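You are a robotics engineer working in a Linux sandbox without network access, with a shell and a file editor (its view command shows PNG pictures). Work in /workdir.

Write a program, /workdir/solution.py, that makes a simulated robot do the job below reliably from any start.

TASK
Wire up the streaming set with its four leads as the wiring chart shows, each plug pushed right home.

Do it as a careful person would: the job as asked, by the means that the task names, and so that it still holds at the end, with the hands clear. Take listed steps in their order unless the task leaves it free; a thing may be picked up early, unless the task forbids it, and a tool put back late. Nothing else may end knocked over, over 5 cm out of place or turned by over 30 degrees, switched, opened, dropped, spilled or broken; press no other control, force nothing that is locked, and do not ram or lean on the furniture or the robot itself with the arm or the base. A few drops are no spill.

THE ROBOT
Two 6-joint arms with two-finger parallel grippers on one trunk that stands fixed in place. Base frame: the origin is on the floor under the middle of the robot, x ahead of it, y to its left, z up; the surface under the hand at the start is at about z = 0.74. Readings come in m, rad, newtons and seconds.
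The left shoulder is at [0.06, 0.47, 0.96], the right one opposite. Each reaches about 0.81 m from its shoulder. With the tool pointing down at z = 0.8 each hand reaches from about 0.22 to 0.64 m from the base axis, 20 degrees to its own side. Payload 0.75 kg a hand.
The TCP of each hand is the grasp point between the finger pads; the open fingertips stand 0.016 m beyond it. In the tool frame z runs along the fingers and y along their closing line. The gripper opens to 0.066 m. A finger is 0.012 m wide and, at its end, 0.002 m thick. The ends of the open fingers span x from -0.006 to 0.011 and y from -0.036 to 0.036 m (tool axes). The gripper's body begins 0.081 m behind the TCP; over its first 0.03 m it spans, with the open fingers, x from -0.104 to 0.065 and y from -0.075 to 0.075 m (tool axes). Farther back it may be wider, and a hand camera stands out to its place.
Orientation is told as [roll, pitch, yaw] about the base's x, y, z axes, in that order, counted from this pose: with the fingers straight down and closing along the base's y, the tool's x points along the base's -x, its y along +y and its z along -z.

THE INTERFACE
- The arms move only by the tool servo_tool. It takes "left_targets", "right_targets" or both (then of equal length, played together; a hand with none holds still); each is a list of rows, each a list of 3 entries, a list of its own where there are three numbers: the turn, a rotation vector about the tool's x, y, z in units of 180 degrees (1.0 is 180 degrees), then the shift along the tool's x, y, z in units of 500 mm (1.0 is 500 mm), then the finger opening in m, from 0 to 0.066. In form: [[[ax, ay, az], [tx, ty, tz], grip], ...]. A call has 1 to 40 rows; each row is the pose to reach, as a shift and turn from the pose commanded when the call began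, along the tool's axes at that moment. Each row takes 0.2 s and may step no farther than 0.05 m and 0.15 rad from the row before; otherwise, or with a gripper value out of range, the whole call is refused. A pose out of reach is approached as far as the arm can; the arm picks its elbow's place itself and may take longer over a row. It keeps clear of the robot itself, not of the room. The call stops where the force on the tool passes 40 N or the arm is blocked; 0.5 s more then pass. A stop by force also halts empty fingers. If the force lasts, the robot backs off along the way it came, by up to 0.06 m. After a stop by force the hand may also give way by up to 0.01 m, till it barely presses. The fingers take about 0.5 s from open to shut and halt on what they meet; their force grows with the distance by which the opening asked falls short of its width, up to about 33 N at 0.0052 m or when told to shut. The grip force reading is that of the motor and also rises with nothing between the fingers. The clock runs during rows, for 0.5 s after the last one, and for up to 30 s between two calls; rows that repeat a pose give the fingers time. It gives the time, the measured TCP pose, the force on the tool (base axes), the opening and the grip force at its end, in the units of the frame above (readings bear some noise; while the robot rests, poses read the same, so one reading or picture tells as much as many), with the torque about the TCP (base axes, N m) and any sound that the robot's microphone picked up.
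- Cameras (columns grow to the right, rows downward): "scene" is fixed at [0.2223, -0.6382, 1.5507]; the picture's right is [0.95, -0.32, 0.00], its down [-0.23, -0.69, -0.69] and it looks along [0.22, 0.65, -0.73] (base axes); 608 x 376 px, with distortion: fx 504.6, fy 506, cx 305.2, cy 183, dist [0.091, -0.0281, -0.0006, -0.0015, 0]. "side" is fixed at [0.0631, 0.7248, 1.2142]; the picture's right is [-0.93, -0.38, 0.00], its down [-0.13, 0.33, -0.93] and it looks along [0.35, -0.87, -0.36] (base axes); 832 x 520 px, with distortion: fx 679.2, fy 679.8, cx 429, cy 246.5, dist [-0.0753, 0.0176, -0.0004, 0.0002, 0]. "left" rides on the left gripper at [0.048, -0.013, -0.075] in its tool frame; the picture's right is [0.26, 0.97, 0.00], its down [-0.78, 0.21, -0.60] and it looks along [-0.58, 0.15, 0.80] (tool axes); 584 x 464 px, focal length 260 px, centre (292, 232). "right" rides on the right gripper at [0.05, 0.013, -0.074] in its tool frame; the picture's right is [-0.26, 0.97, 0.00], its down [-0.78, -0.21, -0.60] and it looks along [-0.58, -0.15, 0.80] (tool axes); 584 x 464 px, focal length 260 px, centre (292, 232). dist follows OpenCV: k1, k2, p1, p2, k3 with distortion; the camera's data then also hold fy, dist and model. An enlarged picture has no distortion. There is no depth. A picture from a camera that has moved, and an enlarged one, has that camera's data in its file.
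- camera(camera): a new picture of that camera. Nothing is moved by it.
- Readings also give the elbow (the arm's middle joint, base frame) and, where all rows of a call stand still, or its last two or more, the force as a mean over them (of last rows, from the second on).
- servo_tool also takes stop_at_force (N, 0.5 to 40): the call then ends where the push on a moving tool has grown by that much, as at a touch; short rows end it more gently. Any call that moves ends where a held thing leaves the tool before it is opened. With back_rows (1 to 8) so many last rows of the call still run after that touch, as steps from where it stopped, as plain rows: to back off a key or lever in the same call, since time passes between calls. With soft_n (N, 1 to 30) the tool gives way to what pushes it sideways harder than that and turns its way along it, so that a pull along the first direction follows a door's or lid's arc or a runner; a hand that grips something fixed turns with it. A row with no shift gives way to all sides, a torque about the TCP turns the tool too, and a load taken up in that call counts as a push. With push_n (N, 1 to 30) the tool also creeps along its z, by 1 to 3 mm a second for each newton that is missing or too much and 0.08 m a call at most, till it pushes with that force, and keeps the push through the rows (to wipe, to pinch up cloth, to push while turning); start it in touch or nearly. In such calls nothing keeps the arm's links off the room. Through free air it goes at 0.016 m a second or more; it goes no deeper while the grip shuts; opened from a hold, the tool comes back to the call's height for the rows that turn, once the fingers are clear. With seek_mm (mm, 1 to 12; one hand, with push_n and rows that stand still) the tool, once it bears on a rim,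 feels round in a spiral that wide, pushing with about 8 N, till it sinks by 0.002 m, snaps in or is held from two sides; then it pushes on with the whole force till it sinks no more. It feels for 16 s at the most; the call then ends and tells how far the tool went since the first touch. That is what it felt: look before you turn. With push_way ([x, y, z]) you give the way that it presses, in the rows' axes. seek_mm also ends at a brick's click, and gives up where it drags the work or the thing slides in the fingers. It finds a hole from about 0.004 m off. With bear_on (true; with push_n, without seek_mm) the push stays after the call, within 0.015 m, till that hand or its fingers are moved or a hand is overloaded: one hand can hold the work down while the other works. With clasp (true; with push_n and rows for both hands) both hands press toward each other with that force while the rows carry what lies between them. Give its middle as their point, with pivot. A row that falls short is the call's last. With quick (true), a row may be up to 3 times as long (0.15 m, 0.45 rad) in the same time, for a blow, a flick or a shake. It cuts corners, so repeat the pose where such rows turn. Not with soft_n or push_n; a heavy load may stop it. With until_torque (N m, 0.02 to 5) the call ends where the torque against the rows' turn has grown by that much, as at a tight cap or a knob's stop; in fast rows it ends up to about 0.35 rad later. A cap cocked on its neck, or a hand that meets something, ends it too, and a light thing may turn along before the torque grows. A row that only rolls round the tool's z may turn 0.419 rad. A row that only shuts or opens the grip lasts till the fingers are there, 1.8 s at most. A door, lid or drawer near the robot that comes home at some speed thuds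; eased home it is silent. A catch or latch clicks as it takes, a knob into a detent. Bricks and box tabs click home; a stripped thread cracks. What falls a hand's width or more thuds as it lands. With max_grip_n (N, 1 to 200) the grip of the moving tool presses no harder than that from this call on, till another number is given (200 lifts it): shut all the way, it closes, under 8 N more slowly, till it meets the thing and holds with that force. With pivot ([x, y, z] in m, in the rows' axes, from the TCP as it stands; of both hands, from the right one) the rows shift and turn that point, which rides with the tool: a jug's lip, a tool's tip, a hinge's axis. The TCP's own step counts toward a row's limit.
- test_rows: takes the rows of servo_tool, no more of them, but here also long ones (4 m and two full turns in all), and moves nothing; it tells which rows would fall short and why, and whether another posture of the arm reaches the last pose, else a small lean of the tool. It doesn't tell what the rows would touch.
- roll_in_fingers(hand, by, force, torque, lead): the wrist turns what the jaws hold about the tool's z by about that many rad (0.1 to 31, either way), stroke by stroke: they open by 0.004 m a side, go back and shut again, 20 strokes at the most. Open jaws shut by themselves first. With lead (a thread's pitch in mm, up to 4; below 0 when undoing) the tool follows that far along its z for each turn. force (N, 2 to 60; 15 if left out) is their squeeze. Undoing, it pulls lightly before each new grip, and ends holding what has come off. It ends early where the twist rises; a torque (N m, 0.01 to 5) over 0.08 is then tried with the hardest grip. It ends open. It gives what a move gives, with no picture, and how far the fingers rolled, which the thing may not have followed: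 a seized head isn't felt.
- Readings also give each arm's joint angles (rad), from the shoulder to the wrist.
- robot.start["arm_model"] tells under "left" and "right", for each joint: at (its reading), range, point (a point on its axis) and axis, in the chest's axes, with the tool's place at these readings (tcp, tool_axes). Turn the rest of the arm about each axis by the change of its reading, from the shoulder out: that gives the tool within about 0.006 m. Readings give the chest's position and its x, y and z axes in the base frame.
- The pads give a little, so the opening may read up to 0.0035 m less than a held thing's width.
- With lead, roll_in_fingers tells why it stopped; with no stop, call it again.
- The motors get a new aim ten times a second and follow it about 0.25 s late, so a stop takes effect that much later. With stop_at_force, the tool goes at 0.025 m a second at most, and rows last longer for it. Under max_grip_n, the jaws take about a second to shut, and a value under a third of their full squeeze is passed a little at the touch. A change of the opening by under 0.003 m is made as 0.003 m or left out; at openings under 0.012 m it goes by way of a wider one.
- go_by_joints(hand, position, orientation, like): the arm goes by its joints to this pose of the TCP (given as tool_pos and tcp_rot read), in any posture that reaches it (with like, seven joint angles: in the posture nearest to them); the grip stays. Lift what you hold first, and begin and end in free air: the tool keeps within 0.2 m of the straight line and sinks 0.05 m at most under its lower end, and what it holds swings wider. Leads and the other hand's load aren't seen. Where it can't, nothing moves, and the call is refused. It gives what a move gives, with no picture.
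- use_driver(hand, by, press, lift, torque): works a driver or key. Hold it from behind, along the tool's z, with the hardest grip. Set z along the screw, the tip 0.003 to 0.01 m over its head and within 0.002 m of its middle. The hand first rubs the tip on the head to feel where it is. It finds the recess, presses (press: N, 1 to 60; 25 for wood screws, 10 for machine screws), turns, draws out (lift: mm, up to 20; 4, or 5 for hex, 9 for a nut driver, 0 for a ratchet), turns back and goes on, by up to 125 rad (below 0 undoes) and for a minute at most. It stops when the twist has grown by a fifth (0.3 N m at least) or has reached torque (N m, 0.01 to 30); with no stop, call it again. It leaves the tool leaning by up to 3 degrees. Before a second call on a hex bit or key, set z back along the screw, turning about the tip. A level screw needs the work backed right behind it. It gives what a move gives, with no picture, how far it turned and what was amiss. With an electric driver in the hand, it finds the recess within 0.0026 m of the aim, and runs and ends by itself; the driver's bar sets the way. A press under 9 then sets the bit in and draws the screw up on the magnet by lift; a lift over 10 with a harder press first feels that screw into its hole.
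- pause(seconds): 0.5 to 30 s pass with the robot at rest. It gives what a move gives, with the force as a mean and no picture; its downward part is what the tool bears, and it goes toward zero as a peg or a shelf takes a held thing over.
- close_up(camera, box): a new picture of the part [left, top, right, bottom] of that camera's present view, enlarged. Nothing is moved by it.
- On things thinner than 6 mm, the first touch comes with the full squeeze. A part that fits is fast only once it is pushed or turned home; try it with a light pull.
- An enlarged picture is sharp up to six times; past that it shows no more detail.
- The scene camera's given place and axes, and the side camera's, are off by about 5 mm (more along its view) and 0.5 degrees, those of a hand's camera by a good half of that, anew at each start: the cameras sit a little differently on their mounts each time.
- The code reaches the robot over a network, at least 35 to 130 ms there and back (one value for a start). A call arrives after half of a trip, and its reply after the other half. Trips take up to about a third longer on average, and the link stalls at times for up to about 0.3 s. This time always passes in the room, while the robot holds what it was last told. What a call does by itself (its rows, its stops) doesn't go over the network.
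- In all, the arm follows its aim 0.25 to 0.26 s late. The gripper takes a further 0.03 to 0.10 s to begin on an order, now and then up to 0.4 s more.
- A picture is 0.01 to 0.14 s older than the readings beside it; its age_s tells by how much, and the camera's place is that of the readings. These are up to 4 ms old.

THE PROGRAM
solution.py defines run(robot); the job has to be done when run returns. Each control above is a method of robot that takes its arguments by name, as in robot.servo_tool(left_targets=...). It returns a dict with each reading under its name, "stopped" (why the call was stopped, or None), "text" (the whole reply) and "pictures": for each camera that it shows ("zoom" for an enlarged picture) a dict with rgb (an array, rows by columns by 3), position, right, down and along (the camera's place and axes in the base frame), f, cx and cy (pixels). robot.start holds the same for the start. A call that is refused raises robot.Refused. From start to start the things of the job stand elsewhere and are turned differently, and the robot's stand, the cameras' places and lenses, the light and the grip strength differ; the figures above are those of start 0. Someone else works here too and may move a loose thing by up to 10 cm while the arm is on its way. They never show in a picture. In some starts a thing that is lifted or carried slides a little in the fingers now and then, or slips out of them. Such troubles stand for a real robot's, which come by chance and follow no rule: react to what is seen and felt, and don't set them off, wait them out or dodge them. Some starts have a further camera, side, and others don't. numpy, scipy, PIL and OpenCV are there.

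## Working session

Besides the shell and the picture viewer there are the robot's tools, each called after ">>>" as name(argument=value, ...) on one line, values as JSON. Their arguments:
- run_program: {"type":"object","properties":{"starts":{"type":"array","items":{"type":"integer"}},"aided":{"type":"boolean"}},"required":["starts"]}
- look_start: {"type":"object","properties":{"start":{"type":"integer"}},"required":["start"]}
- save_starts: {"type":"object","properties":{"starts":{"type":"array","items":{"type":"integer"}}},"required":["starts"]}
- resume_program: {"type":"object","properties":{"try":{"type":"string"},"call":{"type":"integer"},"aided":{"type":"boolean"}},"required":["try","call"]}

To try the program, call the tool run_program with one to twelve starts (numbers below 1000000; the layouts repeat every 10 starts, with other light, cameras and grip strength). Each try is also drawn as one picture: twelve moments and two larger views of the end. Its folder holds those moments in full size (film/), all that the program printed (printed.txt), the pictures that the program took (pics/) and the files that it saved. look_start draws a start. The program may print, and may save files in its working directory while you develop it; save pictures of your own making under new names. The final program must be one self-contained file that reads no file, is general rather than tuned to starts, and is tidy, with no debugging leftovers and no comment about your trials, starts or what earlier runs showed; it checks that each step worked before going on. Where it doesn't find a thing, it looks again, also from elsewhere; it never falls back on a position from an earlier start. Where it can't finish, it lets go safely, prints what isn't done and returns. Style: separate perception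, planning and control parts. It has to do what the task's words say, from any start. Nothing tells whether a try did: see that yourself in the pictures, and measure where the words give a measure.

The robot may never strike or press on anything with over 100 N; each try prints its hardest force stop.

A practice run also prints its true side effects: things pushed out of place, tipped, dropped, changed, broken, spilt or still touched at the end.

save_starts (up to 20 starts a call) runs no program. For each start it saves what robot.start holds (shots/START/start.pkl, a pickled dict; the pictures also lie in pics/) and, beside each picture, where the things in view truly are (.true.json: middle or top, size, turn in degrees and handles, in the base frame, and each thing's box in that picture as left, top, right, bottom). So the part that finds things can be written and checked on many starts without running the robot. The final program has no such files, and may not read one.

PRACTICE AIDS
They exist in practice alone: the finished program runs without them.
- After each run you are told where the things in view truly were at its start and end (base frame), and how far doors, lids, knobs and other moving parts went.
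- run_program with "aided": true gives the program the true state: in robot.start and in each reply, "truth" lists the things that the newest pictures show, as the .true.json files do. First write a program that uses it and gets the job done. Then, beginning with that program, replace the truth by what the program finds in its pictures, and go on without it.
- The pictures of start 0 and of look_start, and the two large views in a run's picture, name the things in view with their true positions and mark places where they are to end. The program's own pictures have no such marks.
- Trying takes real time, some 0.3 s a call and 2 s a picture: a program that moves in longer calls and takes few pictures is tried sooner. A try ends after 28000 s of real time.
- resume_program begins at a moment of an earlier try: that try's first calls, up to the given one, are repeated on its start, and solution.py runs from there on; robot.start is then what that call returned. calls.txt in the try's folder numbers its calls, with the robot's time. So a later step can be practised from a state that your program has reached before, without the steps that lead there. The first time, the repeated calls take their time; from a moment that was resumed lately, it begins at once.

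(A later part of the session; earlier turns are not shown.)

```bash
cd /workdir; cat src/a_base.py src/b_vision.py | head -420
```

```text
"""Wire up the streaming set: pick up each plug and push it home in the socket that the chart gives it.

Each hand first learns from its own camera where it truly is relative to the set. All poses are then
4x4 matrices in the set's frame: x into the boxes, y to the left, z up, the origin in the OUT socket.
A plug's frame lies in the middle of its body's front, with x toward the tongue.
"""
import functools
import itertools
from collections import Counter, namedtuple

import cv2
import numpy as np

MM = 1e-3
DEG = np.pi / 180
inv = np.linalg.inv


# ======================================================================================================
# Geometry
# ======================================================================================================

def twist(step):
    """A pose from a shift and a rotation vector."""
    pose = np.eye(4)
    pose[:3, :3] = cv2.Rodrigues(np.array(step[3:], float))[0]
    pose[:3, 3] = step[:3]
    return pose


def untwist(pose):
    turn = pose[:3, :3]
    sine = np.array([turn[2, 1] - turn[1, 2], turn[0, 2] - turn[2, 0], turn[1, 0] - turn[0, 1]]) / 2
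    return np.r_[pose[:3, 3], unit(sine) * np.arctan2(np.linalg.norm(sine), (np.trace(turn) - 1) / 2)]


def frame(xyz=(0, 0, 0), roll=0.0, pitch=0.0, yaw=0.0):
    """A pose from a place and from turns about the fixed x, y and z axes."""
    return twist([*xyz, 0, 0, yaw]) @ twist([0, 0, 0, 0, pitch, 0]) @ twist([0, 0, 0, roll, 0, 0])


def from_axes(axes, place):
    left, _, right = np.linalg.svd(np.transpose(axes))
    pose = frame(place)
    pose[:3, :3] = left @ right
    return pose


def heading(pose):
    return np.arctan2(pose[1, 0], pose[0, 0])


def shifted(pose, x=0.0, y=0.0, z=0.0):
    moved = pose.copy()
    moved[:3, 3] += (x, y, z)
    return moved


def between(start, end, share):
    pose = start @ twist([0, 0, 0, *share * untwist(inv(start) @ end)[3:]])
    pose[:3, 3] = start[:3, 3] + share * (end[:3, 3] - start[:3, 3])
    return pose


def steps_between(start, end, stride, turn):
    step = untwist(inv(start) @ end)
    return int(max(np.linalg.norm(step[:3]) / stride, np.linalg.norm(step[3:]) / turn)) + 1


def adjoint(pose):
    """The matrix that takes a small twist from a pose's own frame to the outer frame."""
    turn = pose[:3, :3]
    return np.block([[turn, np.cross(pose[:3, 3], turn.T).T], [np.zeros((3, 3)), turn]])


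def apply(pose, points):
    return np.asarray(points) @ pose[:3, :3].T + pose[:3, 3]


def unit(vectors):
    return vectors / (np.linalg.norm(vectors, axis=-1, keepdims=True) + 1e-15)


def spread(shift, turn):
    """Six standard deviations from millimetres and degrees, each one number or three."""
    return np.r_[np.broadcast_to(shift, 3) * MM, np.broadcast_to(turn, 3) * DEG]


FINGERS_DOWN = np.diag([-1.0, 1.0, -1.0, 1.0])


class Kinematics:
    """An arm's six joints, as the robot describes them."""

    def __init__(self, start, side):
        model = start["arm_model"][side]
        self.used = np.flatnonzero(np.linalg.norm(model["axis"], axis=1) > 0.5)
        chest = from_axes(start["chest axes"], start["chest position"])
        self.tool = chest @ from_axes(model["tool_axes"], model["tcp"])
        self.axes = unit(np.array(model["axis"])[self.used] @ chest[:3, :3].T)
        self.points = apply(chest, np.array(model["point"])[self.used])
        self.zero = np.array(model["at"])[self.used]
        self.limits = np.array(model["range"])[self.used]

    def forward(self, joints):
        """The tool's pose, and its shift and turn (base axes) for a radian of each joint."""
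        moved, axes, points = np.eye(4), [], []
        for axis, point, angle in zip(self.axes, self.points, joints - self.zero):
            axes.append(moved[:3, :3] @ axis)
            points.append(apply(moved, point))
            turn = twist([0, 0, 0, *axis * angle])
            turn[:3, 3] = point - turn[:3, :3] @ point
            moved = moved @ turn
        pose = moved @ self.tool
        return pose, np.c_[np.cross(axes, pose[:3, 3] - np.array(points)), axes].T

    def solve(self, target, joints):
        """Joint angles for a tool pose, and whether they reach it."""
        for _ in range(25):
            pose, jacobian = self.forward(joints)
            error = np.r_[target[:3, 3] - pose[:3, 3], untwist(target @ inv(pose))[3:]]
            if abs(error).max() < 1e-5:
                return joints, True
            damping = 1e-6 + 0.01 * error @ error
            step = np.linalg.solve(jacobian.T @ jacobian + damping * np.eye(6), jacobian.T @ error)
            joints = np.clip(joints + step / max(1.0, abs(step).max() / 0.4), *self.limits.T)
        return joints, False

    def ease(self, joints):
        """How far the arm is from a joint's end, a straight elbow and a straight wrist; 1 is just enough."""
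        return min(abs(self.limits.T - joints).min() / 0.055, joints[2] / 0.35, joints[4] / 0.25)


# ======================================================================================================
# The things: the set, its chart, the plugs and the fingers
# ======================================================================================================

Kind = namedtuple("Kind", "length width height radius tongue opening")
KINDS = {
    "video": Kind(32 * MM, 20 * MM, 11 * MM, 2.4 * MM, 8.8 * MM, (15.4 * MM, 5.9 * MM)),
    "network": Kind(28 * MM, 15 * MM, 13 * MM, 2.4 * MM, 13.5 * MM, (13.2 * MM, 9.3 * MM)),
    "sound": Kind(29.3 * MM, 10 * MM, 10 * MM, 2.0 * MM, 13.6 * MM, (4.3 * MM, 4.3 * MM)),
    "usb": Kind(30 * MM, 16 * MM, 9.5 * MM, 2.4 * MM, 8.6 * MM, (13.5 * MM, 5.9 * MM)),
}

Socket = namedtuple("Socket", "name kind y wired")
SOCKETS = [
    Socket("console VIDEO", "video", 159 * MM, True),
    Socket("console NET", "network", 109 * MM, True),
    Socket("capture IN", "video", 40 * MM, True),
    Socket("capture OUT", "video", 0.0, False),
    Socket("capture SOUND", "sound", -38 * MM, True),
    Socket("capture USB", "usb", -76 * MM, True),
    Socket("computer NET", "network", -136 * MM, True),
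    Socket("computer USB", "usb", -176 * MM, True),
    Socket("computer LINE", "sound", -214 * MM, True),
    Socket("computer MIC", "sound", -252 * MM, False),
]
PLATE = (26.1 * MM, 17.2 * MM)

Box = namedtuple("Box", "left right top depth front_shade top_shade")
BOXES = [
    Box(263.4 * MM, 74.1 * MM, 37.5 * MM, 171.7 * MM, 0.55, 0.85),
    Box(60.8 * MM, -97.5 * MM, 22.1 * MM, 93.4 * MM, 0.15, 0.18),
    Box(-112.1 * MM, -275.5 * MM, 33.6 * MM, 148.7 * MM, 0.30, 0.40),
]
BOARD_LEFT, BOARD_RIGHT, BOARD_FRONT, BOARD_TOP = 273.5 * MM, -285.3 * MM, 2.7 * MM, -17.5 * MM
TABLE = -46.8 * MM
PLATE_SHADE, HOLE_SHADE, WOOD_SHADE, TABLE_SHADE = 0.45, 0.15, 0.3, 0.6


def box_of(socket):
    return next(box for box in BOXES if box.right < socket.y < box.left)


def seat_of(socket):
    """The pose of a plug that is home in this socket."""
    return frame((0, socket.y, 0))


def set_edges():
    """Points on the set's edges: place, way along the edge, way to its lighter side, and two flags."""
    rows = []

    def line(a, b, lighter, count, signed=True, socket=False):
        a, b = np.array(a), np.array(b)
        for s in (np.arange(count) + 1) / (count + 1):
            rows.append([*(a + s * (b - a)), *unit(b - a), *lighter, signed, socket])

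    def rectangle(y, width, height, inside):
        for side in (-1, 1):
            z, edge = side * height / 2, y + side * width / 2
            line((0, y - width / 2, z), (0, y + width / 2, z), (0, 0, -side * inside), 6, socket=True)
            line((0, edge, -height / 2), (0, edge, height / 2), (0, -side * inside, 0), 4, socket=True)

    for socket in SOCKETS:
        rectangle(socket.y, *PLATE, np.sign(PLATE_SHADE - box_of(socket).front_shade))
        width, height = KINDS[socket.kind].opening
        if socket.kind == "sound":
            for c, s in circle(8):
                rows.append([0, socket.y + c * width / 2, s * width / 2, 0, -s, c, 0, c, s, True, True])
        else:
            rectangle(socket.y, width, height, -1)
    for box in BOXES:
        line((0, box.left, box.top), (0, box.right, box.top), (0, 0, 1), 12)
        line((box.depth, box.left, box.top), (box.depth, box.right, box.top), (0, 0, 1), 12, signed=False)
        for y in (box.left, box.right):
            line((0, y, box.top), (box.depth, y, box.top), (0, 1, 0), 5, signed=False)
    line((0, BOXES[0].left, BOARD_TOP), (0, BOXES[0].right, BOARD_TOP), (0, 0, 1), 20)
    line((BOARD_FRONT, BOARD_LEFT, TABLE), (BOARD_FRONT, BOARD_RIGHT, TABLE), (0, 0, -1), 80)
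    rows = np.array(rows, float)
    return rows[:, 0:3], rows[:, 3:6], rows[:, 6:9], rows[:, 9] > 0, rows[:, 10] > 0


def set_surface():
    """Points on the set and on the table before it, with their rough shade and whether they are wood."""
    rows = []

    def patch(xs, ys, zs, shade, wood=False):
        rows.extend([x, y, z, np.log(shade), wood] for x in xs for y in ys for z in zs)

    for box in BOXES:
        ys = np.linspace(box.right + 4 * MM, box.left - 4 * MM, 16)
        patch([0], ys, [BOARD_TOP + 4 * MM, box.top - 3 * MM], box.front_shade)
        patch([4 * MM, box.depth - 6 * MM], ys, [box.top], box.top_shade)
    both = np.array([-MM, MM])
    for socket in SOCKETS:
        patch([0], socket.y + both, 0.5 * both, HOLE_SHADE)
        patch([0], socket.y + 10 * both, [0, *5 * both], PLATE_SHADE)
        patch([0], socket.y + 19 * both, [0, *5 * both], box_of(socket).front_shade)
    ys = np.linspace(BOARD_RIGHT + 4 * MM, BOARD_LEFT - 4 * MM, 45)
    patch([BOARD_FRONT], ys, [BOARD_TOP - 5 * MM, TABLE + 5 * MM], WOOD_SHADE, wood=True)
    patch([-7 * MM, -20 * MM], ys, [TABLE], TABLE_SHADE)
    for y in (BOARD_LEFT + 35 * MM, BOARD_RIGHT - 35 * MM):
        patch([0, 10 * MM, 20 * MM], y + 5 * both, [TABLE], TABLE_SHADE)
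    rows = np.array(rows, float)
    return rows[:, :3], rows[:, 3:]


def circle(count):
    turn = np.arange(count) * 2 * np.pi / count
    return np.c_[np.cos(turn), np.sin(turn)]


def plug_hulls(kind):
    """The coloured parts of a plug, its body and its cord guard, as the corners of convex solids."""
    size = KINDS[kind]

    def rings(*stations):
        return np.vstack([np.c_[np.full(24, x), radius * circle(24)] for x, radius in stations])

    quarter = circle(12)[:4]
    if kind == "sound":
        body = rings((0, size.width / 2), *[-size.length, size.width / 2] + size.radius * (quarter - 1) * [-1, 1])
    else:
        corner = np.array([[c * flat, s * flat, up] for c, s in quarter for flat, up in quarter])
        corner = np.array([size.length, size.width, size.height]) / 2 + size.radius * (corner - 1)
        body = np.vstack([corner * s for s in itertools.product((-1, 1), repeat=3)]) - [size.length / 2, 0, 0]
    return body, rings((-size.length, 3.9 * MM), (-size.length - GUARD, 2.7 * MM))


def finger_hulls(gap):
    """Both fingers' blades, then their roots, in the tool's frame."""
    blade = [(4.8, 0.1, 16), (-4.8, 0.1, 16), (4.8, 2.1, 16), (-4.8, 2.1, 16), (-28.6, 7.1, -53.4),
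             (15.5, 5.4, -37), (15.6, 22.7, -34), (-26.6, 7.5, -58), (-30, 25.5, -58)]
    profile = [(22.5, -57), (25.5, -52), (25, -48), (23.2, -45), (20.2, -43.3), (13.3, -72), (-20, -72)]
    root = [(x, y, z) for x, z in profile for y in (0.1 * (16 - z), 25.5)] + [(-20, 6.6, -50)]
    return [(MM * np.array(part) + [0, gap / 2, 0]) * [1, side, 1] for part in (blade, root) for side in (-1, 1)]


def finger_points(gap):
    """Points all over both fingers' blades, in the tool's frame."""
    points = []
    for blade in finger_hulls(gap)[:2]:
        end, root = blade[:4], blade[[5, 4, 6, 8]]
        for up, across, out in itertools.product(np.linspace(0, 1, 14), np.linspace(0, 1, 5), (0, 0.5, 1)):
            points.append(np.outer([1 - out, out], [1 - across, across]).ravel() @ (end + up * (root - end)))
    return np.array(points)


GUARD = 10 * MM
FINGER_TIP = 16 * MM
FINGER_END = 4.8 * MM
WIDE_OPEN = 66 * MM
EDGE_POINTS, EDGE_ALONG, EDGE_LIGHTER, EDGE_SIGNED, EDGE_OF_SOCKET = set_edges()
SURFACE_POINTS, SURFACE_LOOKS = set_surface()
HULLS = {kind: plug_hulls(kind) for kind in KINDS}


# ======================================================================================================
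# Perception
# ======================================================================================================

Fit = namedtuple("Fit", "pose share count information")
Plug = namedtuple("Plug", "kind pose share")


class View:
    """A picture, with its colour cast taken out and a mask of what stands in the way."""

    def __init__(self, picture, cast=1.0):
        self.rgb = picture["rgb"].astype(np.float32) / np.float32(cast)
        self.f = picture["f"]
        self.centre = np.array([picture["cx"], picture["cy"]]) - 0.5
        self.size = np.array(self.rgb.shape[1::-1])
        self.hidden = np.zeros(self.rgb.shape[:2], bool)
        r, g, b = np.moveaxis(cv2.GaussianBlur(self.rgb, (0, 0), 0.7), -1, 0)
        self.grey = (r + g + b) / 3
        red, yellow = (r - g) / (r + g + b + 30), (g - b) / (r + g + b + 30)
        self.tints = {
            "video": (red - abs(yellow)) / 0.36,
            "network": (yellow - 0.9 * abs(red)) / 0.19,
            "sound": (-red + np.minimum(yellow, 0)) / 0.23,
            "usb": (-yellow - 3 * np.maximum(red, 0)) / 0.20,
        }
        self.coloured = np.max(list(self.tints.values()), axis=0) > 0.5
        self.foreign = {kind: grown(self.coloured & (tint < 0.1), 2) for kind, tint in self.tints.items()}

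    def project(self, points):
        return points[..., :2] / np.maximum(points[..., 2:], 5 * MM) * self.f + self.centre

    def shows(self, pixels, mask=None):
        inside = ((pixels > 3) & (pixels < self.size - 4)).all(axis=-1)
        index = np.clip(pixels, 0, self.size - 1).astype(int)
        return inside & ~(self.hidden if mask is None else mask)[index[..., 1], index[..., 0]]

    def paint(self, hulls, pose, margin=0):
        """A mask of the pixels that these convex solids cover."""
        mask = np.zeros(self.grey.shape, np.uint8)
        for corners in hulls:
            pixels = np.clip(self.project(apply(pose, corners)), -2e4, 2e4).astype(np.float32)
            cv2.fillConvexPoly(mask, np.round(cv2.convexHull(pixels) * 8).astype(np.int32), 1, cv2.LINE_8, 3)
        return grown(mask, margin)


def disc(radius):
    return cv2.getStructuringElement(cv2.MORPH_ELLIPSE, (2 * round(radius) + 1,) * 2)


def grown(mask, margin):
    return cv2.dilate(mask.astype(np.uint8), disc(margin)) > 0


def sample(image, pixels):
    if not pixels.size:
        return np.zeros(pixels.shape[:-1] + image.shape[2:])
    flat = pixels.reshape(-1, pixels.shape[-2], 2).astype(np.float32)
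    values = cv2.remap(image, flat, None, cv2.INTER_LINEAR, borderMode=cv2.BORDER_REPLICATE)
    return values.reshape(pixels.shape[:-1] + image.shape[2:])


def camera_pose(picture):
    return from_axes([picture[axis] for axis in ("right", "down", "along")], picture["position"])


def colour_cast(picture):
    """The colour that grey things have in this camera."""
    rgb = picture["rgb"].reshape(-1, 3).astype(float)
    level = rgb.mean(axis=1, keepdims=True) + 1e-3
    return np.median((rgb / level)[(level[:, 0] > 50) & (level[:, 0] < 235)], axis=0)


def outline(view, hulls, pose):
    """Points on the joint outline of convex solids, with their pixels, outward normals and solids' numbers."""
    shapes = []
    for corners in hulls:
        pixels = view.project(apply(pose, corners)).astype(np.float32)
        order = cv2.convexHull(pixels, returnPoints=False)[:, 0]
        shapes.append((corners[order], pixels[order], np.roll(pixels[order], -1, axis=0) - pixels[order]))
    result = []
    for number, (corners, _, sides) in enumerate(shapes):
        run = np.r_[0, np.cumsum(np.linalg.norm(sides, axis=1))]
        stations = np.arange(0, run[-1], max(2.5, run[-1] / 240))
        i = np.searchsorted(run, stations, "right") - 1
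        share = ((stations - run[i]) / (run[i + 1] - run[i]))[:, None]
        points = corners[i] + share * (np.roll(corners, -1, axis=0)[i] - corners[i])
        pixels, keep = view.project(apply(pose, points)), np.ones(len(points), bool)
        for _, starts, ways in shapes[:number] + shapes[number + 1:]:
            keep &= ((pixels[:, None] - starts) * unit(ways[:, ::-1] * [1, -1])).sum(axis=2).max(axis=1) > 2
        result.append((points[keep], pixels[keep], unit(sides[i][keep, ::-1] * [1, -1]), np.full(keep.sum(), number)))
    return [np.concatenate(column) for column in zip(*result)]


def adjust(view, pose, points, pixels, across, prior, prior_cov, scale):
    """Robust least squares for a model's pose in the camera, from points that should lie on image lines."""
    belief = inv(prior_cov)
    for _ in range(4):
        seen = apply(pose, points)
        error = ((view.project(seen) - pixels) * across).sum(axis=1)
        slope = np.c_[across, -(across * seen[:, :2]).sum(axis=1) / seen[:, 2]] * view.f / seen[:, 2:] @ pose[:3, :3]
        jacobian = np.c_[slope, np.cross(points, slope)]
        weighted = jacobian.T / (1 + (error / scale) ** 2) / max(scale, 1.0) ** 2
        information = weighted @ jacobian
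        pull = weighted @ error + belief @ untwist(inv(prior) @ pose)
        pose = pose @ twist(np.linalg.solve(information + belief, -pull))
    return pose, error, information


def fit_fingers(view, gap, guess):
    """The tool's pose in its camera, from the outline of the dark fingers."""
    hulls = finger_hulls(gap)
    light = cv2.GaussianBlur(np.log(view.grey + 15), (0, 0), 1.0)
    points, _, outward, part = outline(view, hulls, guess)
    points, outward = apply(guess, points[part < 2][::2]), outward[part < 2][::2]
    grid = np.arange(-12, 13) * MM
    shifts = np.array(list(itertools.product(grid, grid, grid[::3])))
    scores = []
    for some in np.array_split(shifts, 12):
        pixels = view.project(points + some[:, None])
        contrast = sample(light, pixels + 4 * outward) - sample(light, pixels - 4 * outward)
        scores.extend(np.clip(contrast, -1, 0.6).sum(axis=1))
    pose = shifted(guess, *shifts[np.argmax(scores)])
    for reach in (8, 4, 2, 2):
        points, pixels, outward, part = outline(view, hulls, pose)
        steps = np.arange(-reach, reach + 0.01, 0.5)
        slope = np.gradient(sample(view.grey, pixels[:, None] + steps[:, None] * outward[:, None]), axis=1)
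        shown = (part < 2) & view.shows(pixels)
        good = shown & (slope.max(axis=1) > 2)
        found = pixels + steps[slope.argmax(axis=1)][:, None] * outward
        pose, error, information = adjust(view, pose, points[good], found[good], outward[good], guess,
```

```bash
cd /workdir; cat src/a_base.py src/b_vision.py | tail -n +421
```

```text
                                          np.diag(spread(4, 0.15) ** 2), max(reach / 3, 1.0))
    count = (abs(error) < 1.5).sum()
    return Fit(pose, count / max(shown.sum(), 1), count, information)


def search_set(view, guess, cov):
    """The set's pose in the camera at which its light, dark and wooden parts best fit the picture."""
    smooth = cv2.GaussianBlur(view.rgb, (0, 0), 1.2)
    warmth = (smooth[..., 0] - smooth[..., 2]) / (smooth.sum(axis=2) + 60)
    layers = np.dstack([np.log(smooth.mean(axis=2) + 15), warmth, ~view.hidden]).astype(np.float32)
    layers[[0, -1], :, 2] = layers[:, [0, -1], 2] = 0

    def score(steps):
        values = sample(layers, view.project(np.array([apply(guess @ twist(s), SURFACE_POINTS) for s in steps])))
        shown = values[..., 2:]
        count = shown.sum(axis=1, keepdims=True) + 1
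        a, b = ((v - (v * shown).sum(axis=1, keepdims=True) / count) * shown for v in (values[..., :2], SURFACE_LOOKS))
        likeness = (a * b).sum(axis=1) / np.sqrt((a * a).sum(axis=1) * (b * b).sum(axis=1) + 1e-3)
        oddness = ((steps @ inv(cov)) * steps).sum(axis=1)
        return likeness.mean(axis=1) * (count[:, 0, 0] / len(SURFACE_POINTS)) ** 0.15 - 0.002 * oddness

    random = np.random.default_rng(0)
    steps = random.multivariate_normal(np.zeros(6), cov, 4000)
    scores = np.concatenate([score(some) for some in np.array_split(steps, 8)])
    for size in np.geomspace(1, 0.05, 20):
        best = np.argsort(-scores)[:int(10 + 90 * size)]
        steps, scores = steps[best], scores[best]
        young = steps[random.integers(len(steps), size=400)] + random.normal(size=(400, 6)) * size * spread(10, 2)
        steps, scores = np.r_[steps, young], np.r_[scores, score(young)]
    return guess @ twist(steps[scores.argmax()])


def match_set_edges(view, pose, reach):
    """Which of the set's edge points are in view, which were found, their pixels and their normals."""
    covered = view.hidden | grown(view.coloured, 4)
    pixels = view.project(apply(pose, EDGE_POINTS))
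    along = unit(view.project(apply(pose, EDGE_POINTS + 1e-4 * EDGE_ALONG)) - pixels)
    lighter = view.project(apply(pose, EDGE_POINTS + 1e-4 * EDGE_LIGHTER)) - pixels
    across = along[:, ::-1] * [-1, 1]
    across *= np.sign((lighter * across).sum(axis=1))[:, None]
    steps = np.arange(-round(reach) - 1.5, round(reach) + 1.51, 0.5)
    rays = pixels[:, None] + steps[:, None] * across[:, None]
    profile = sum(sample(view.grey, rays + a * along[:, None]) for a in (-1.5, 0, 1.5)) / 3
    slope = profile[:, 2:] - profile[:, :-2]
    slope = np.where(EDGE_SIGNED[:, None], slope, abs(slope))
    peak = slope[:, 1:-1].argmax(axis=1) + 1
    a, b, c = (slope[np.arange(len(peak)), peak + k] for k in (-1, 0, 1))
    offset = steps[1:-1][peak] + 0.5 * np.clip((a - c) / (2 * (a - 2 * b + c) - 1e-9), -1, 1)
    found = pixels + offset[:, None] * across
    shown = view.shows(pixels, covered) & (apply(pose, EDGE_POINTS)[:, 2] > 0.02)
    return shown, shown & (b > 1.5) & (b >= a) & (b >= c) & view.shows(found, covered), found, across


def fit_set(view, pose, prior, cov, reaches=(3.0, 2.0, 1.0, 0.8, 0.8)):
    """The set's pose in the camera from its edges, sought within so many millimetres."""
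    for reach in reaches:
        reach = max(reach * MM * view.f / abs(inv(pose)[0, 3]) * 0.8, 1.0)
        shown, good, found, across = match_set_edges(view, pose, reach)
        pose, error, information = adjust(view, pose, EDGE_POINTS[good], found[good], across[good], prior, cov,
                                          max(reach / 4, 0.4))
    count = (EDGE_OF_SOCKET[good] & (abs(error) < max(0.6, reach / 3))).sum()
    return Fit(pose, count / max((shown & EDGE_OF_SOCKET).sum(), 1), count, information)


def find_set(view, guess, cov):
    """Fit the set where only a rough guess is at hand. Its sockets look alike, so try their neighbours too."""
    rough = search_set(view, guess, cov)
    starts = [rough @ frame((0, y * MM, 0)) for y in range(-40, 41, 5)]
    return max((fit_set(view, start, guess, cov, (6, 4, 3, 2, 1, 1)) for start in starts), key=lambda fit: fit.count)


def match_plug_outline(view, kind, pose, reach):
    """The outline points that were found, their pixels, their normals, and how many were in view."""
    points, pixels, outward, _ = outline(view, HULLS[kind], pose)
    shown = view.shows(pixels) & (points[:, 0] > -KINDS[kind].length - 0.99 * GUARD)
    crossed = shown & ~view.shows(pixels - outward, view.foreign[kind])
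    steps = np.arange(-reach - 2, reach + 2.01, 0.5)
    rays = pixels[:, None] + steps[:, None] * outward[:, None]
    tint = sample(view.tints[kind], rays)
    leaves = (tint[:, 3:-4] >= 0.42) & (tint[:, 4:-3] < 0.42) & (tint[:, :-7] > 0.47) & (tint[:, 7:] < 0.37)
    nearest = np.where(leaves, abs(steps[3:-4]), np.inf).argmin(axis=1) + 3
    change = np.linalg.norm(np.gradient(sample(view.rgb, rays), axis=1), axis=2)
    change *= abs(np.arange(len(steps)) - nearest[:, None] - 0.5) < 4
    weight = np.maximum(change - 0.6 * change.max(axis=1, keepdims=True), 0) + 1e-9
    found = pixels + ((weight @ steps) / weight.sum(axis=1))[:, None] * outward
    good = shown & ~crossed & leaves.any(axis=1) & view.shows(found)
    return points[good], found[good], outward[good], shown.sum() - 0.7 * crossed.sum()


def fit_plug(view, kind, guess, deviations, reaches=(3.0, 1.5, 1.0, 0.6)):
    """A plug's pose in the camera from its outline, sought within so many millimetres."""
    middle = frame((-KINDS[kind].length / 2, 0, 0))
    cov = adjoint(middle) @ np.diag(deviations ** 2) @ adjoint(middle).T
    per_mm = MM * view.f / np.linalg.norm((guess @ middle)[:3, 3])
    pose = guess
    for reach in reaches:
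        reach = max(reach * per_mm, 1.5)
        points, pixels, outward, shown = match_plug_outline(view, kind, pose, reach)
        if len(points) < 10:
            return Fit(guess, 0.0, 0, None)
        pose, error, information = adjust(view, pose, points, pixels, outward, guess, cov, max(reach / 4, 0.6))
    count = (abs(error) < max(1.0, 0.3 * per_mm)).sum()
    return Fit(pose, count / shown, count, information)


def likeness_to_plug(view, kind, pose):
    """How well the lead's colour fills this outline and stops at it, from -1 to 1."""
    _, pixels, outward, _ = outline(view, HULLS[kind], pose)
    step = 1.8 * MM * view.f / np.linalg.norm(pose[:3, 3]) * outward
    inside, outside = (np.clip(sample(view.tints[kind], pixels + s) / 0.7, 0, 1) for s in (-step, step))
    return ((inside - outside) * view.shows(pixels)).sum() / max(len(pixels), 16)


def best_plug_fit(view, kind, poses, deviations):
    """The fit from the first of these poses or, if that is poor, from the likeliest of them."""
    fits = [fit_plug(view, kind, poses[0], deviations)]
    if fits[0].share < 0.8:
        poses = sorted(poses, key=lambda pose: -likeness_to_plug(view, kind, pose))
        fits += [fit_plug(view, kind, pose, deviations) for pose in poses[:5]]
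    return max(fits, key=lambda fit: fit.count)


def find_held_plug(view, kind, guess):
    """A plug between the fingers, where it may have slid and tipped."""
    middle = frame((-KINDS[kind].length / 2, 0, 0))
    slides = itertools.product(np.arange(-12, 13, 3) * MM, np.arange(-6, 4, 3) * MM, np.arange(-32, 33, 8) * DEG)
    poses = [guess @ middle @ frame((x, 0, z), pitch=pitch) @ inv(middle) for x, z, pitch in slides]
    return best_plug_fit(view, kind, [guess] + poses, spread((3, 1, 3), (2, 8, 2)))


def stand_off(view, camera, socket):
    """How far the plug in this socket stands off from home, or None if there is no plug."""
    seat = camera @ seat_of(socket)
    poses = [seat @ frame((-x, 0, 0), pitch=pitch * DEG)
             for x in np.arange(0, KINDS[socket.kind].tongue, 2 * MM) for pitch in (0, -8)]
    fit = best_plug_fit(view, socket.kind, poses, spread((3, 0.4, 0.4), (2, 4, 2)))
    return -(inv(seat) @ fit.pose)[0, 3] if fit.share > 0.5 else None


MAP_CELL = 1.5 * MM
MAP_POINTS = np.dstack(np.broadcast_arrays(*np.ogrid[-0.33:0.03:MAP_CELL, -0.45:0.45:MAP_CELL], TABLE + 5 * MM))
AT_REST = spread((5, 5, 1.5), (2, 3, 10))
ANYHOW = spread(8, (3, 12, 10))


def posed(kind, middle, yaw, pitch=0.0):
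    """The pose of a plug from its body's middle."""
    return frame(middle, pitch=pitch, yaw=yaw) @ frame((KINDS[kind].length / 2, 0, 0))


def lying(kind, x, y, yaw):
    return posed(kind, (x, y, TABLE + KINDS[kind].height / 2), yaw)


def middle_of(plug):
    return apply(plug.pose, [-KINDS[plug.kind].length / 2, 0, 0])


def plug_in_seat(socket, distance=0.0):
    """A plug in this socket that stands off from home by this distance."""
    return Plug(socket.kind, shifted(seat_of(socket), x=-distance), 1)


def settled(plug):
    """The plug as lying flat on the table or, if it is clearly propped up, as level from side to side."""
    x, y, z = middle_of(plug)
    if z - KINDS[plug.kind].height / 2 > TABLE + 3 * MM:
        return plug._replace(pose=posed(plug.kind, (x, y, z), heading(plug.pose), -np.arcsin(plug.pose[2, 0])))
    return plug._replace(pose=lying(plug.kind, x, y, heading(plug.pose)))


def same_plug(one, other, camera=None):
    """Whether two sightings are of one plug. For those of one camera, the distance from it does not count."""
    apart = middle_of(one) - middle_of(other)
    if camera is not None:
        apart = np.cross(apart, unit(middle_of(one) - inv(camera)[:3, 3]))
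    return one.kind == other.kind and np.linalg.norm(apart) < KINDS[one.kind].width


def distinct(plugs, camera=None):
    """These plugs, best first, without those that are second sightings."""
    kept = []
    for plug in sorted(plugs, key=lambda plug: -plug.share):
        if not any(same_plug(plug, other, camera) for other in kept):
            kept.append(plug)
    return kept


def has_cord(view, kind, pose):
    """Whether a cord runs on from the back of a plug with this pose, as far as the view can tell."""
    fan = [(-back * MM, side * back * MM, 0) for back in (6, 12, 18) for side in (-0.3, 0, 0.3)]
    pixels = view.project(apply(pose @ frame((-KINDS[kind].length - GUARD, 0, 0)), fan))
    return (sample(view.tints[kind], pixels) > 0.45).any() or not view.shows(pixels).all()


def in_full_view(view, camera, plug):
    axis = np.outer(np.linspace(-MM, -KINDS[plug.kind].length - GUARD / 2, 6), [1, 0, 0])
    return view.shows(view.project(apply(camera @ plug.pose, axis))).all()


def fit_loose_plug(view, camera, kind, pose, deviations):
    fit = fit_plug(view, kind, camera @ pose, deviations, (4.0, 2.5, 1.5, 1.0, 0.6))
    share = min(fit.share, likeness_to_plug(view, kind, fit.pose) / 0.75)
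    return settled(Plug(kind, inv(camera) @ fit.pose, share if has_cord(view, kind, fit.pose) else 0.7 * share))


def coloured_patches(view, camera):
    """Rough plugs at the places of the table that are hidden by a lead's colour, more widely than by a cord."""
    pixels = view.project(apply(camera, MAP_POINTS))
    shown = view.shows(pixels)
    for kind, size in KINDS.items():
        mask = ((sample(view.tints[kind], pixels) > 0.45) & shown).astype(np.uint8)
        mask = cv2.morphologyEx(mask, cv2.MORPH_OPEN, disc(0.3 * size.width / MAP_CELL))
        count, labels = cv2.connectedComponents(mask)
        for cells in (MAP_POINTS[labels == label] for label in range(1, count)):
            if 0.25 < len(cells) * MAP_CELL ** 2 / (size.length * size.width) < 5:
                yield Plug(kind, lying(kind, *cells.mean(axis=0)[:2], 0), 0)


def fit_patch(view, camera, patch):
    """The plug that makes this patch. It lies there, or is propped up somewhere along the line of sight."""
    def best(poses, deviations):
        poses = [pose @ frame((along * MM, 0, 0)) for pose in poses for along in (-5, 0, 5)]
        poses.sort(key=lambda pose: -likeness_to_plug(view, patch.kind, camera @ pose))
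        plugs = [fit_loose_plug(view, camera, patch.kind, pose, deviations) for pose in poses[:5]]
        return max(plugs, key=lambda plug: plug.share)

    middle = middle_of(patch)
    flat = best([posed(patch.kind, middle, yaw) for yaw in np.arange(0, 360, 15) * DEG], AT_REST)
    if flat.share > 0.9:
        return flat
    sight = inv(camera)[:3, 3] - middle
    places = middle + np.outer((10, 20, 30, 40), sight / sight[2]) * MM
    yaws = heading(flat.pose) + np.array([-12, 0, 12, 168, 180, 192]) * DEG
    pitches = np.array([-40, -20, 0, 20]) * DEG
    propped = best([posed(patch.kind, *pose) for pose in itertools.product(places, yaws, pitches)], ANYHOW)
    return propped if propped.share > max(flat.share + 0.08, 0.85) else flat


def find_plugs(view, camera, known):
    """The loose plugs in this view, best first; camera is the set's pose in the camera."""
    def credible(plug):
        x, y, _ = middle_of(plug)
        among_other_things = not BOARD_RIGHT - 0.06 < y < BOARD_LEFT + 0.06
        loose = x < 0 and not any(same_plug(plug, plug_in_seat(socket)) for socket in SOCKETS)
        return loose and plug.share > (0.85 if among_other_things else 0.55) and in_full_view(view, camera, plug)

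    plugs = [fit_loose_plug(view, camera, old.kind, old.pose, AT_REST)
             for old in known if in_full_view(view, camera, old)]
    for patch in coloured_patches(view, camera):
        if not any(plug.share > 0.85 and same_plug(plug, patch, camera) for plug in plugs):
            plugs.append(fit_patch(view, camera, patch))
    return distinct(filter(credible, plugs), camera)


CORD_GRID = np.mgrid[-0.11:0.11:2.5 * MM, -0.13:0.13:2.5 * MM, TABLE + 2 * MM:8 * MM:2 * MM].reshape(3, -1).T
NO_CORDS = np.zeros((0, 3))


def find_cords(sights, plug):
    """Points of the other cords and plugs round a loose plug, from two views and the set's pose in each.

    Such a point bears a lead's colour in the first view, and also in the second if that shows it.
    """
    end = -KINDS[plug.kind].length - GUARD
    tail = [(x, y * width, z * 3 * MM) for x, width in ((end, 3 * MM), (end - 0.06, 0.02)) for y, z in circle(8)]
    points = CORD_GRID + middle_of(plug) * (1, 1, 0)
    points = points[points[:, 0] < 0]
    for number, (view, camera) in enumerate(sights):
        own = view.paint([*HULLS[plug.kind], np.array(tail)], camera @ plug.pose, 6)
        other = view.foreign[plug.kind] | grown(view.coloured & ~own, 2)
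        pixels = view.project(apply(camera, points))
        points = points[view.shows(pixels, ~other) | (number > 0) & ~view.shows(pixels)]
    return points


class Calibration:
    """Where a hand truly is in the set's frame, learnt from its camera's sightings of the set.

    The unknowns are the set's pose in the base frame, an offset for each joint and one for the tool.
    """

    AHEAD = frame((0.5, 0.0, 0.79))
    PRIOR = np.r_[spread((25, 80, 15), (0.3, 0.3, 4)), np.array([1, 1, 1, 4, 4, 4]) * DEG, spread(1.5, 0.5)]
    SLOP = spread(0.5, 0.15)

    def __init__(self, chain):
        self.chain = chain
        self.values = np.zeros(18)
        self.cov = np.diag(self.PRIOR ** 2)
        self.sightings = []
        self.remainder = np.eye(4)

    def model(self, joints):
        """The hand's pose by the present values, and its twist in the set's frame for a change of each."""
        base = inv(self.AHEAD @ twist(self.values[:6]))
        tool, jacobian = self.chain.forward(joints + self.values[6:12])
        pose = base @ tool @ twist(self.values[12:])
        return pose, np.c_[-np.eye(6), adjoint(base @ frame(tool[:3, 3])) @ jacobian, adjoint(pose)]

    def slop(self, pose):
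        return adjoint(pose) @ np.diag(self.SLOP ** 2) @ adjoint(pose).T

    def from_base(self, pose):
        return inv(self.AHEAD @ twist(self.values[:6])) @ pose

    def pose(self, joints):
        return self.model(joints)[0] @ self.remainder

    def doubt(self, joints):
        pose, jacobian = self.model(joints)
        return jacobian @ self.cov @ jacobian.T + 2 * self.slop(pose)

    def solve(self, pose, joints):
        """The joints' readings at which the hand has this pose, and whether they reach it."""
        tool = self.AHEAD @ twist(self.values[:6]) @ pose @ inv(twist(self.values[12:]) @ self.remainder)
        joints, reached = self.chain.solve(tool, joints + self.values[6:12])
        return joints - self.values[6:12], reached

    def learn(self, joints, pose, information):
        """Take in a sighting, given as the pose that best suits both it and what was known before."""
        loose = information + inv(adjoint(pose) @ np.diag(spread(20, 8) ** 2) @ adjoint(pose).T)
        seen = twist(inv(loose) @ inv(self.doubt(joints)) @ untwist(pose @ inv(self.pose(joints)))) @ pose
        self.sightings.append((joints, seen, inv(inv(loose) + self.slop(pose))))
        for _ in range(3):
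            normal, pull = np.diag(self.PRIOR ** -2), -self.values / self.PRIOR ** 2
            for angles, measured, weight in self.sightings:
                expected, jacobian = self.model(angles)
                error = untwist(measured @ inv(expected))
                weighted = jacobian.T @ weight / max(1.0, np.sqrt(error @ weight @ error) / 4)
                normal, pull = normal + weighted @ jacobian, pull + weighted @ error
            self.cov = inv(normal)
            self.values = self.values + self.cov @ pull
        self.remainder = inv(self.model(joints)[0]) @ pose
```

```bash
cd /workdir; cat src/c_plan.py
```

```text
# ======================================================================================================
# Planning
# ======================================================================================================

Grasp = namedtuple("Grasp", "hand pose opening width")
Job = namedtuple("Job", "plug grasp socket place")
PITCHES = np.array([27, 22, 32, 17, 12]) * DEG
MORE_PITCHES = np.array([40, 0, -15, -30]) * DEG
FINGER_POINTS = finger_points(0.0)
PALM_POINTS = np.array([(x, y, -0.081) for x in np.linspace(-0.104, 0.065, 12) for y in np.linspace(-0.075, 0.075, 11)])
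CORD = 4.5 * MM


def hand_at(x, y, z, pitch=0.0, yaw=0.0):
    """A hand's pose, with its fingers leaning forward from straight down by the pitch."""
    return frame((x, y, z), pitch=-pitch, yaw=yaw) @ FINGERS_DOWN


def backed(pose, distance):
    """A hand's pose, drawn back along its fingers."""
    return pose @ frame((0, 0, -distance))


def grasp_pose(kind, behind, pitch):
    """The hand's pose in a plug's frame, with the finger ends so far behind its front and just off its underside."""
    height = 0.8 * MM + FINGER_END * abs(np.sin(pitch)) - KINDS[kind].height / 2
    return backed(hand_at(-behind, 0, height, pitch), FINGER_TIP)


class Obstacles:
    """What the fingers must keep clear of: table, set, loose plugs, seated plugs with their taut ends, and cords."""

    def __init__(self, plugs=(), sockets=(), cords=NO_CORDS):
        self.cords = cords
        self.blocks = [(np.eye(4), (0, box.right, TABLE), (box.depth, box.left, box.top)) for box in BOXES]
        self.blocks.append((np.eye(4), (BOARD_FRONT, BOARD_RIGHT, TABLE), (BOXES[0].depth, BOARD_LEFT, BOARD_TOP)))
        self.blocks.append((np.eye(4), (-1, -1, -1), (1, 1, TABLE - 2 * MM)))
        for socket in sockets:
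            end = -KINDS[socket.kind].length - GUARD
            self.blocks.append((inv(seat_of(socket)), (end - 25 * MM, -5 * MM, -10 * MM), (end, 5 * MM, 3 * MM)))
        for plug in [*plugs, *map(plug_in_seat, sockets)]:
            size = KINDS[plug.kind]
            half = np.array([size.width, size.height]) / 2
            self.blocks.append((inv(plug.pose), (-size.length - GUARD, *-half), (size.tongue, *half)))

    def admit(self, pose, opening):
        """Whether fingers with this opening can come in along their length to this pose, catching no cord."""
        x, y, z = apply(inv(pose), self.cords).T
        if ((abs(x) < FINGER_END + MM) & (abs(y) < opening / 2 + 2 * MM) & (z < FINGER_TIP + 3 * MM)).sum() > 3:
            return False
        points = np.r_[FINGER_POINTS + np.sign(FINGER_POINTS) * [0, opening / 2, 0], PALM_POINTS]
        points = np.vstack([apply(backed(pose, distance), points) for distance in (0, 0.02, 0.04)])
        for inward, low, high in self.blocks:
            local = apply(inward, points)
            if ((local > np.array(low) - MM) & (local < np.array(high) + MM)).all(axis=1).any():
                return False
        return True


class Bench:
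    """What is known of the job: the loose plugs, the cords round them, and how far each socket's plug is in."""

    def __init__(self):
        self.loose = []
        self.surveys = []
        self.stand_offs = {}
        self.snapped = set()
        self.checked = True
        self.used_spots = []
        self.setbacks = Counter()   # for each socket, the jobs that failed
        self.pushes = Counter()     # for each socket, the pushes after the first
        self.fumbles = Counter()    # for each lead, the grasps that failed in a row
        self.surprises = Counter()  # for each lead, the plans given up since anything was last touched

    @property
    def empty(self):
        return [socket for socket in SOCKETS if socket.wired and socket not in self.stand_offs]

    @property
    def short(self):
        """The sockets whose plugs are in but not home, and worth another push."""
        return [socket for socket in self.stand_offs if not self.is_home(socket) and self.pushes[socket] < 6]

    @property
    def missing(self):
        return len(self.empty) - len(self.loose)

    def is_home(self, socket):
        return self.stand_offs.get(socket, np.inf) < (0.6 * MM if socket in self.snapped else 0.1 * MM)

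    def disturb(self):
        """Forget what may no longer hold once something is touched."""
        self.checked = False
        self.surveys.clear()
        self.surprises.clear()

    def keeps_vanishing(self, plug):
        """Whether this plug has been sighted more than once, but is not found from near."""
        return self.surprises[plug.kind] > 1 and not any(same_plug(plug, other) for other in self.loose)

    def others(self, plug):
        return [other for other in self.loose if not same_plug(plug, other)]

    def cords_round(self, plug):
        return next((cords for surveyed, cords in reversed(self.surveys) if same_plug(plug, surveyed)), NO_CORDS)

    def obstacles_round(self, plug):
        return Obstacles(self.others(plug), self.stand_offs, self.cords_round(plug))

    def list_loose(self, plugs):
        """Of these sightings, keep the best, and no more of each lead than it has sockets left."""
        wanted, self.loose = Counter(socket.kind for socket in self.empty), []
        for plug in distinct(plugs):
            if wanted[plug.kind] > 0:
                wanted[plug.kind] -= 1
                self.loose.append(plug)


def fit_to_push(hand, socket, held):
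    """Whether a plug that sits like this in the fingers can be pushed home in this socket."""
    size, pose = KINDS[socket.kind], seat_of(socket) @ inv(held)
    x, _, z = apply(inv(held), [0, 0, FINGER_TIP])
    firm = x > 4 * MM - size.length and z < 0.8 * MM
    return firm and Obstacles().admit(pose, size.width) and hand.ease(pose) > 1


def way_out(plug, pose, cords):
    """The level shift by which a plug, held with this pose, is drawn back far enough to rise past the cords."""
    size = KINDS[plug.kind]
    pinch, front = apply(pose, [0, 0, FINGER_TIP])[0], size.tongue + 5 * MM
    x, y, z = apply(inv(plug.pose), cords).T
    over = np.sort(x[(pinch < x) & (x < front) & (abs(y) < size.width / 2 + 3 * MM) & (z > size.height / 4)])
    return unit(plug.pose[:3, 0] * (1, 1, 0)) * (over[3] - front - 5 * MM if len(over) > 3 else 0)


def ease_of_taking(hand, plug, pose, cords):
    """How easily the hand comes in to this pose on a plug and draws the plug out; 1 is just enough."""
    goal = plug.pose @ pose
    return min(map(hand.ease, (backed(goal, 0.06), goal, shifted(goal, *way_out(plug, pose, cords)))))


def still_suits(grasp, plug, cords):
    """Whether a planned grasp does for the plug as it was seen from near, among these cords."""
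    clear = Obstacles(cords=cords).admit(plug.pose @ grasp.pose, grasp.opening - 3 * MM)
    return clear and ease_of_taking(grasp.hand, plug, grasp.pose, cords) > 0.7


def possible_grasps(hands, plug, obstacles, holds, pitches):
    """The ways to take a plug, best first. A hold is a distance behind its front with the width there."""
    for (behind, width), room, pitch in itertools.product(holds, (14 * MM, 8 * MM), pitches):
        pose = grasp_pose(plug.kind, behind, pitch)
        able = [hand for hand in hands if ease_of_taking(hand, plug, pose, obstacles.cords) > 1]
        if able and obstacles.admit(plug.pose @ pose, width + room):
            yield from (Grasp(hand, pose, width + room, width) for hand in able)


def grasp_for(hands, plug, socket, obstacles):
    """A grasp by which a hand can both take this plug and push it into this socket, or None."""
    size = KINDS[plug.kind]
    hands = sorted(hands, key=lambda hand: -hand.ease(seat_of(socket) @ grasp_pose(plug.kind, 0, PITCHES[0])))
    for grasp in possible_grasps(hands, plug, obstacles, [(size.length / 2, size.width)], PITCHES):
        if grasp.hand.ease(seat_of(socket) @ grasp.pose) > 1.25:
            return grasp
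    return None


def overlook(hand, plug):
    """A pose from which this hand's camera looks steeply down on a plug, or None."""
    x, y, z = middle_of(plug)
    poses = (hand_at(x + ahead, y, z + 0.106, pitch * DEG, turn * heading(plug.pose))
             for ahead, pitch, turn in itertools.product((0.02, 0, -0.02), (5, 15), (0.5, 0)))
    return next((pose for pose in poses if hand.ease(pose) > 1), None)


def viewpoint(hand, socket):
    """A pose from which this hand's camera sees a socket from near; it may be out of reach."""
    poses = [hand_at(-0.055, socket.y + hand.side * aside, 0.055, pitch) for aside in (0, 0.02) for pitch in PITCHES]
    return max(poses, key=lambda pose: min(hand.ease(pose), 2))


def nearness(distance, close, far):
    return float(np.clip((far - abs(distance)) / (far - close), 0, 1))


def free_places(plug, bench):
    """Spots in front of the set where a plug could be laid down, best first. Spots used before come last."""
    def distance(points, spot):
        return np.linalg.norm((np.reshape(points, (-1, 2)) - spot) * (0.5, 1), axis=1).min(initial=1)

    def cost(spot):
        crowd = 3 * nearness(distance(others, spot), 0.02, 0.04) + 2 * nearness(distance(cords, spot), 0.01, 0.025)
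        shade = sum(nearness(spot[1] - socket.y, 0.015, 0.04) for socket in bench.stand_offs)
        stale = sum(nearness(np.linalg.norm(old - spot), 0.01, 0.04) for old in bench.used_spots)
        return crowd + shade + stale + np.linalg.norm(middle_of(plug)[:2] - spot) / 0.08

    others, cords = [middle_of(other)[:2] for other in bench.others(plug)], bench.cords_round(plug)[:, :2]
    return sorted(itertools.product((-0.075, -0.1, -0.125, -0.15), np.arange(-0.3, 0.3, 0.015)), key=cost)[:90]


def plan_move(hands, plug, socket, bench):
    """A job that lays an awkward plug where it can be taken for its socket, even if its cord turns it back."""
    size, obstacles = KINDS[plug.kind], bench.obstacles_round(plug)
    holds = [(size.length / 2, size.width), (size.length - 5 * MM, size.width)]
    holds += [(size.length + GUARD + along * MM, CORD) for along in (6, 16, 26)]
    holds = np.roll(holds, -bench.fumbles[plug.kind], axis=0)
    grasps = list(itertools.islice(possible_grasps(hands, plug, obstacles, holds, [*PITCHES, *MORE_PITCHES]), 18))
    spots = free_places(plug, bench) if grasps else []
    natural = np.clip(heading(plug.pose), -50 * DEG, 50 * DEG)
    for turns, spot in itertools.product(([0, natural - 0.3, natural + 0.3], [0, natural], [0]), spots):
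        laid = [plug._replace(pose=lying(plug.kind, *spot, turn)) for turn in turns]
        if all(grasp_for(hands, there, socket, obstacles) for there in laid):
            for turn, grasp in itertools.product((natural / 2, 0, natural, 0.5, -0.5), grasps):
                there = plug._replace(pose=lying(plug.kind, *spot, turn))
                reached = ease_of_taking(grasp.hand, there, grasp.pose, NO_CORDS) > 1
                if reached and obstacles.admit(there.pose @ grasp.pose, grasp.opening):
                    return Job(plug, grasp, socket, there.pose)
    return None


def plan_stroke(hands, plug, obstacles):
    """A hand with its first and last pose for a stroke that passes just over a plug from the side, or None."""
    size = KINDS[plug.kind]
    above = shifted(lying(plug.kind, *middle_of(plug)[:2], heading(plug.pose)), z=size.height + MM)
    for pitch, hand, side in itertools.product([*PITCHES, *MORE_PITCHES], hands, (1, -1)):
        pose = grasp_pose(plug.kind, size.length / 2, pitch)
        ends = [above @ shifted(pose, y=side * aside) for aside in (0.028, -0.015)]
        if all(hand.ease(end) > 1 and obstacles.admit(end, 3 * MM) for end in ends):
            return hand, *ends
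    return None


def job_for(hands, plug, socket, bench):
    """A job that takes this plug to its socket or, if that can't be or keeps failing, to a better place."""
    grasp = grasp_for(hands, plug, socket, bench.obstacles_round(plug))
    direct = grasp and Job(plug, grasp, socket, None)
    if direct and bench.fumbles[plug.kind] < 2:
        return direct
    return plan_move(hands, plug, socket, bench) or direct


def plan_job(hands, bench):
    """The first job of the order in which plugged-in leads lie least in the way of the loose plugs."""
    loose, sockets = bench.loose, [socket for socket in bench.empty if bench.setbacks[socket] < 8]
    pairs = [(i, socket) for i, plug in enumerate(loose) for socket in sockets if socket.kind == plug.kind]
    grasps = {(i, socket): grasp_for(hands, loose[i], socket, Obstacles()) for i, socket in pairs}
    ys = [middle_of(plug)[1] for plug in loose]

    @functools.lru_cache(None)
    def cost(pair, done):
        """What this job and the best order of the others cost, once some are done."""
        (i, socket), taken, used = pair, {i for i, _ in done}, {socket for _, socket in done}
        rest = [(j, other) for j, other in pairs if j not in taken | {i} and other not in used | {socket}]
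        own = 2.0 * (grasps[pair] is None) + abs(ys[i] - socket.y) / 0.25
        own += sum(nearness(ys[i] - other.y, 0.015, 0.045) for other in used | set(bench.stand_offs))
        own += sum(0.25 for j in {j for j, _ in rest} if (ys[j] - ys[i]) * (ys[j] - socket.y) < 0)
        own += sum(0.4 for j, other in rest if other.kind == socket.kind and (ys[j] - ys[i]) * (other.y - socket.y) < 0)
        return own + min((cost(other, done | {pair}) for other in rest), default=0)

    def first_cost(pair):
        idle = grasps[pair] is None or not grasps[pair].hand.active
        trouble = 0.6 * bench.setbacks[pair[1]] + 0.06 * bench.surprises[pair[1].kind] ** 2
        return cost(pair, frozenset()) + trouble + 0.1 * idle

    jobs = (job_for(hands, loose[i], socket, bench) for i, socket in sorted(pairs, key=first_cost))
    return next(filter(None, jobs), None)
```

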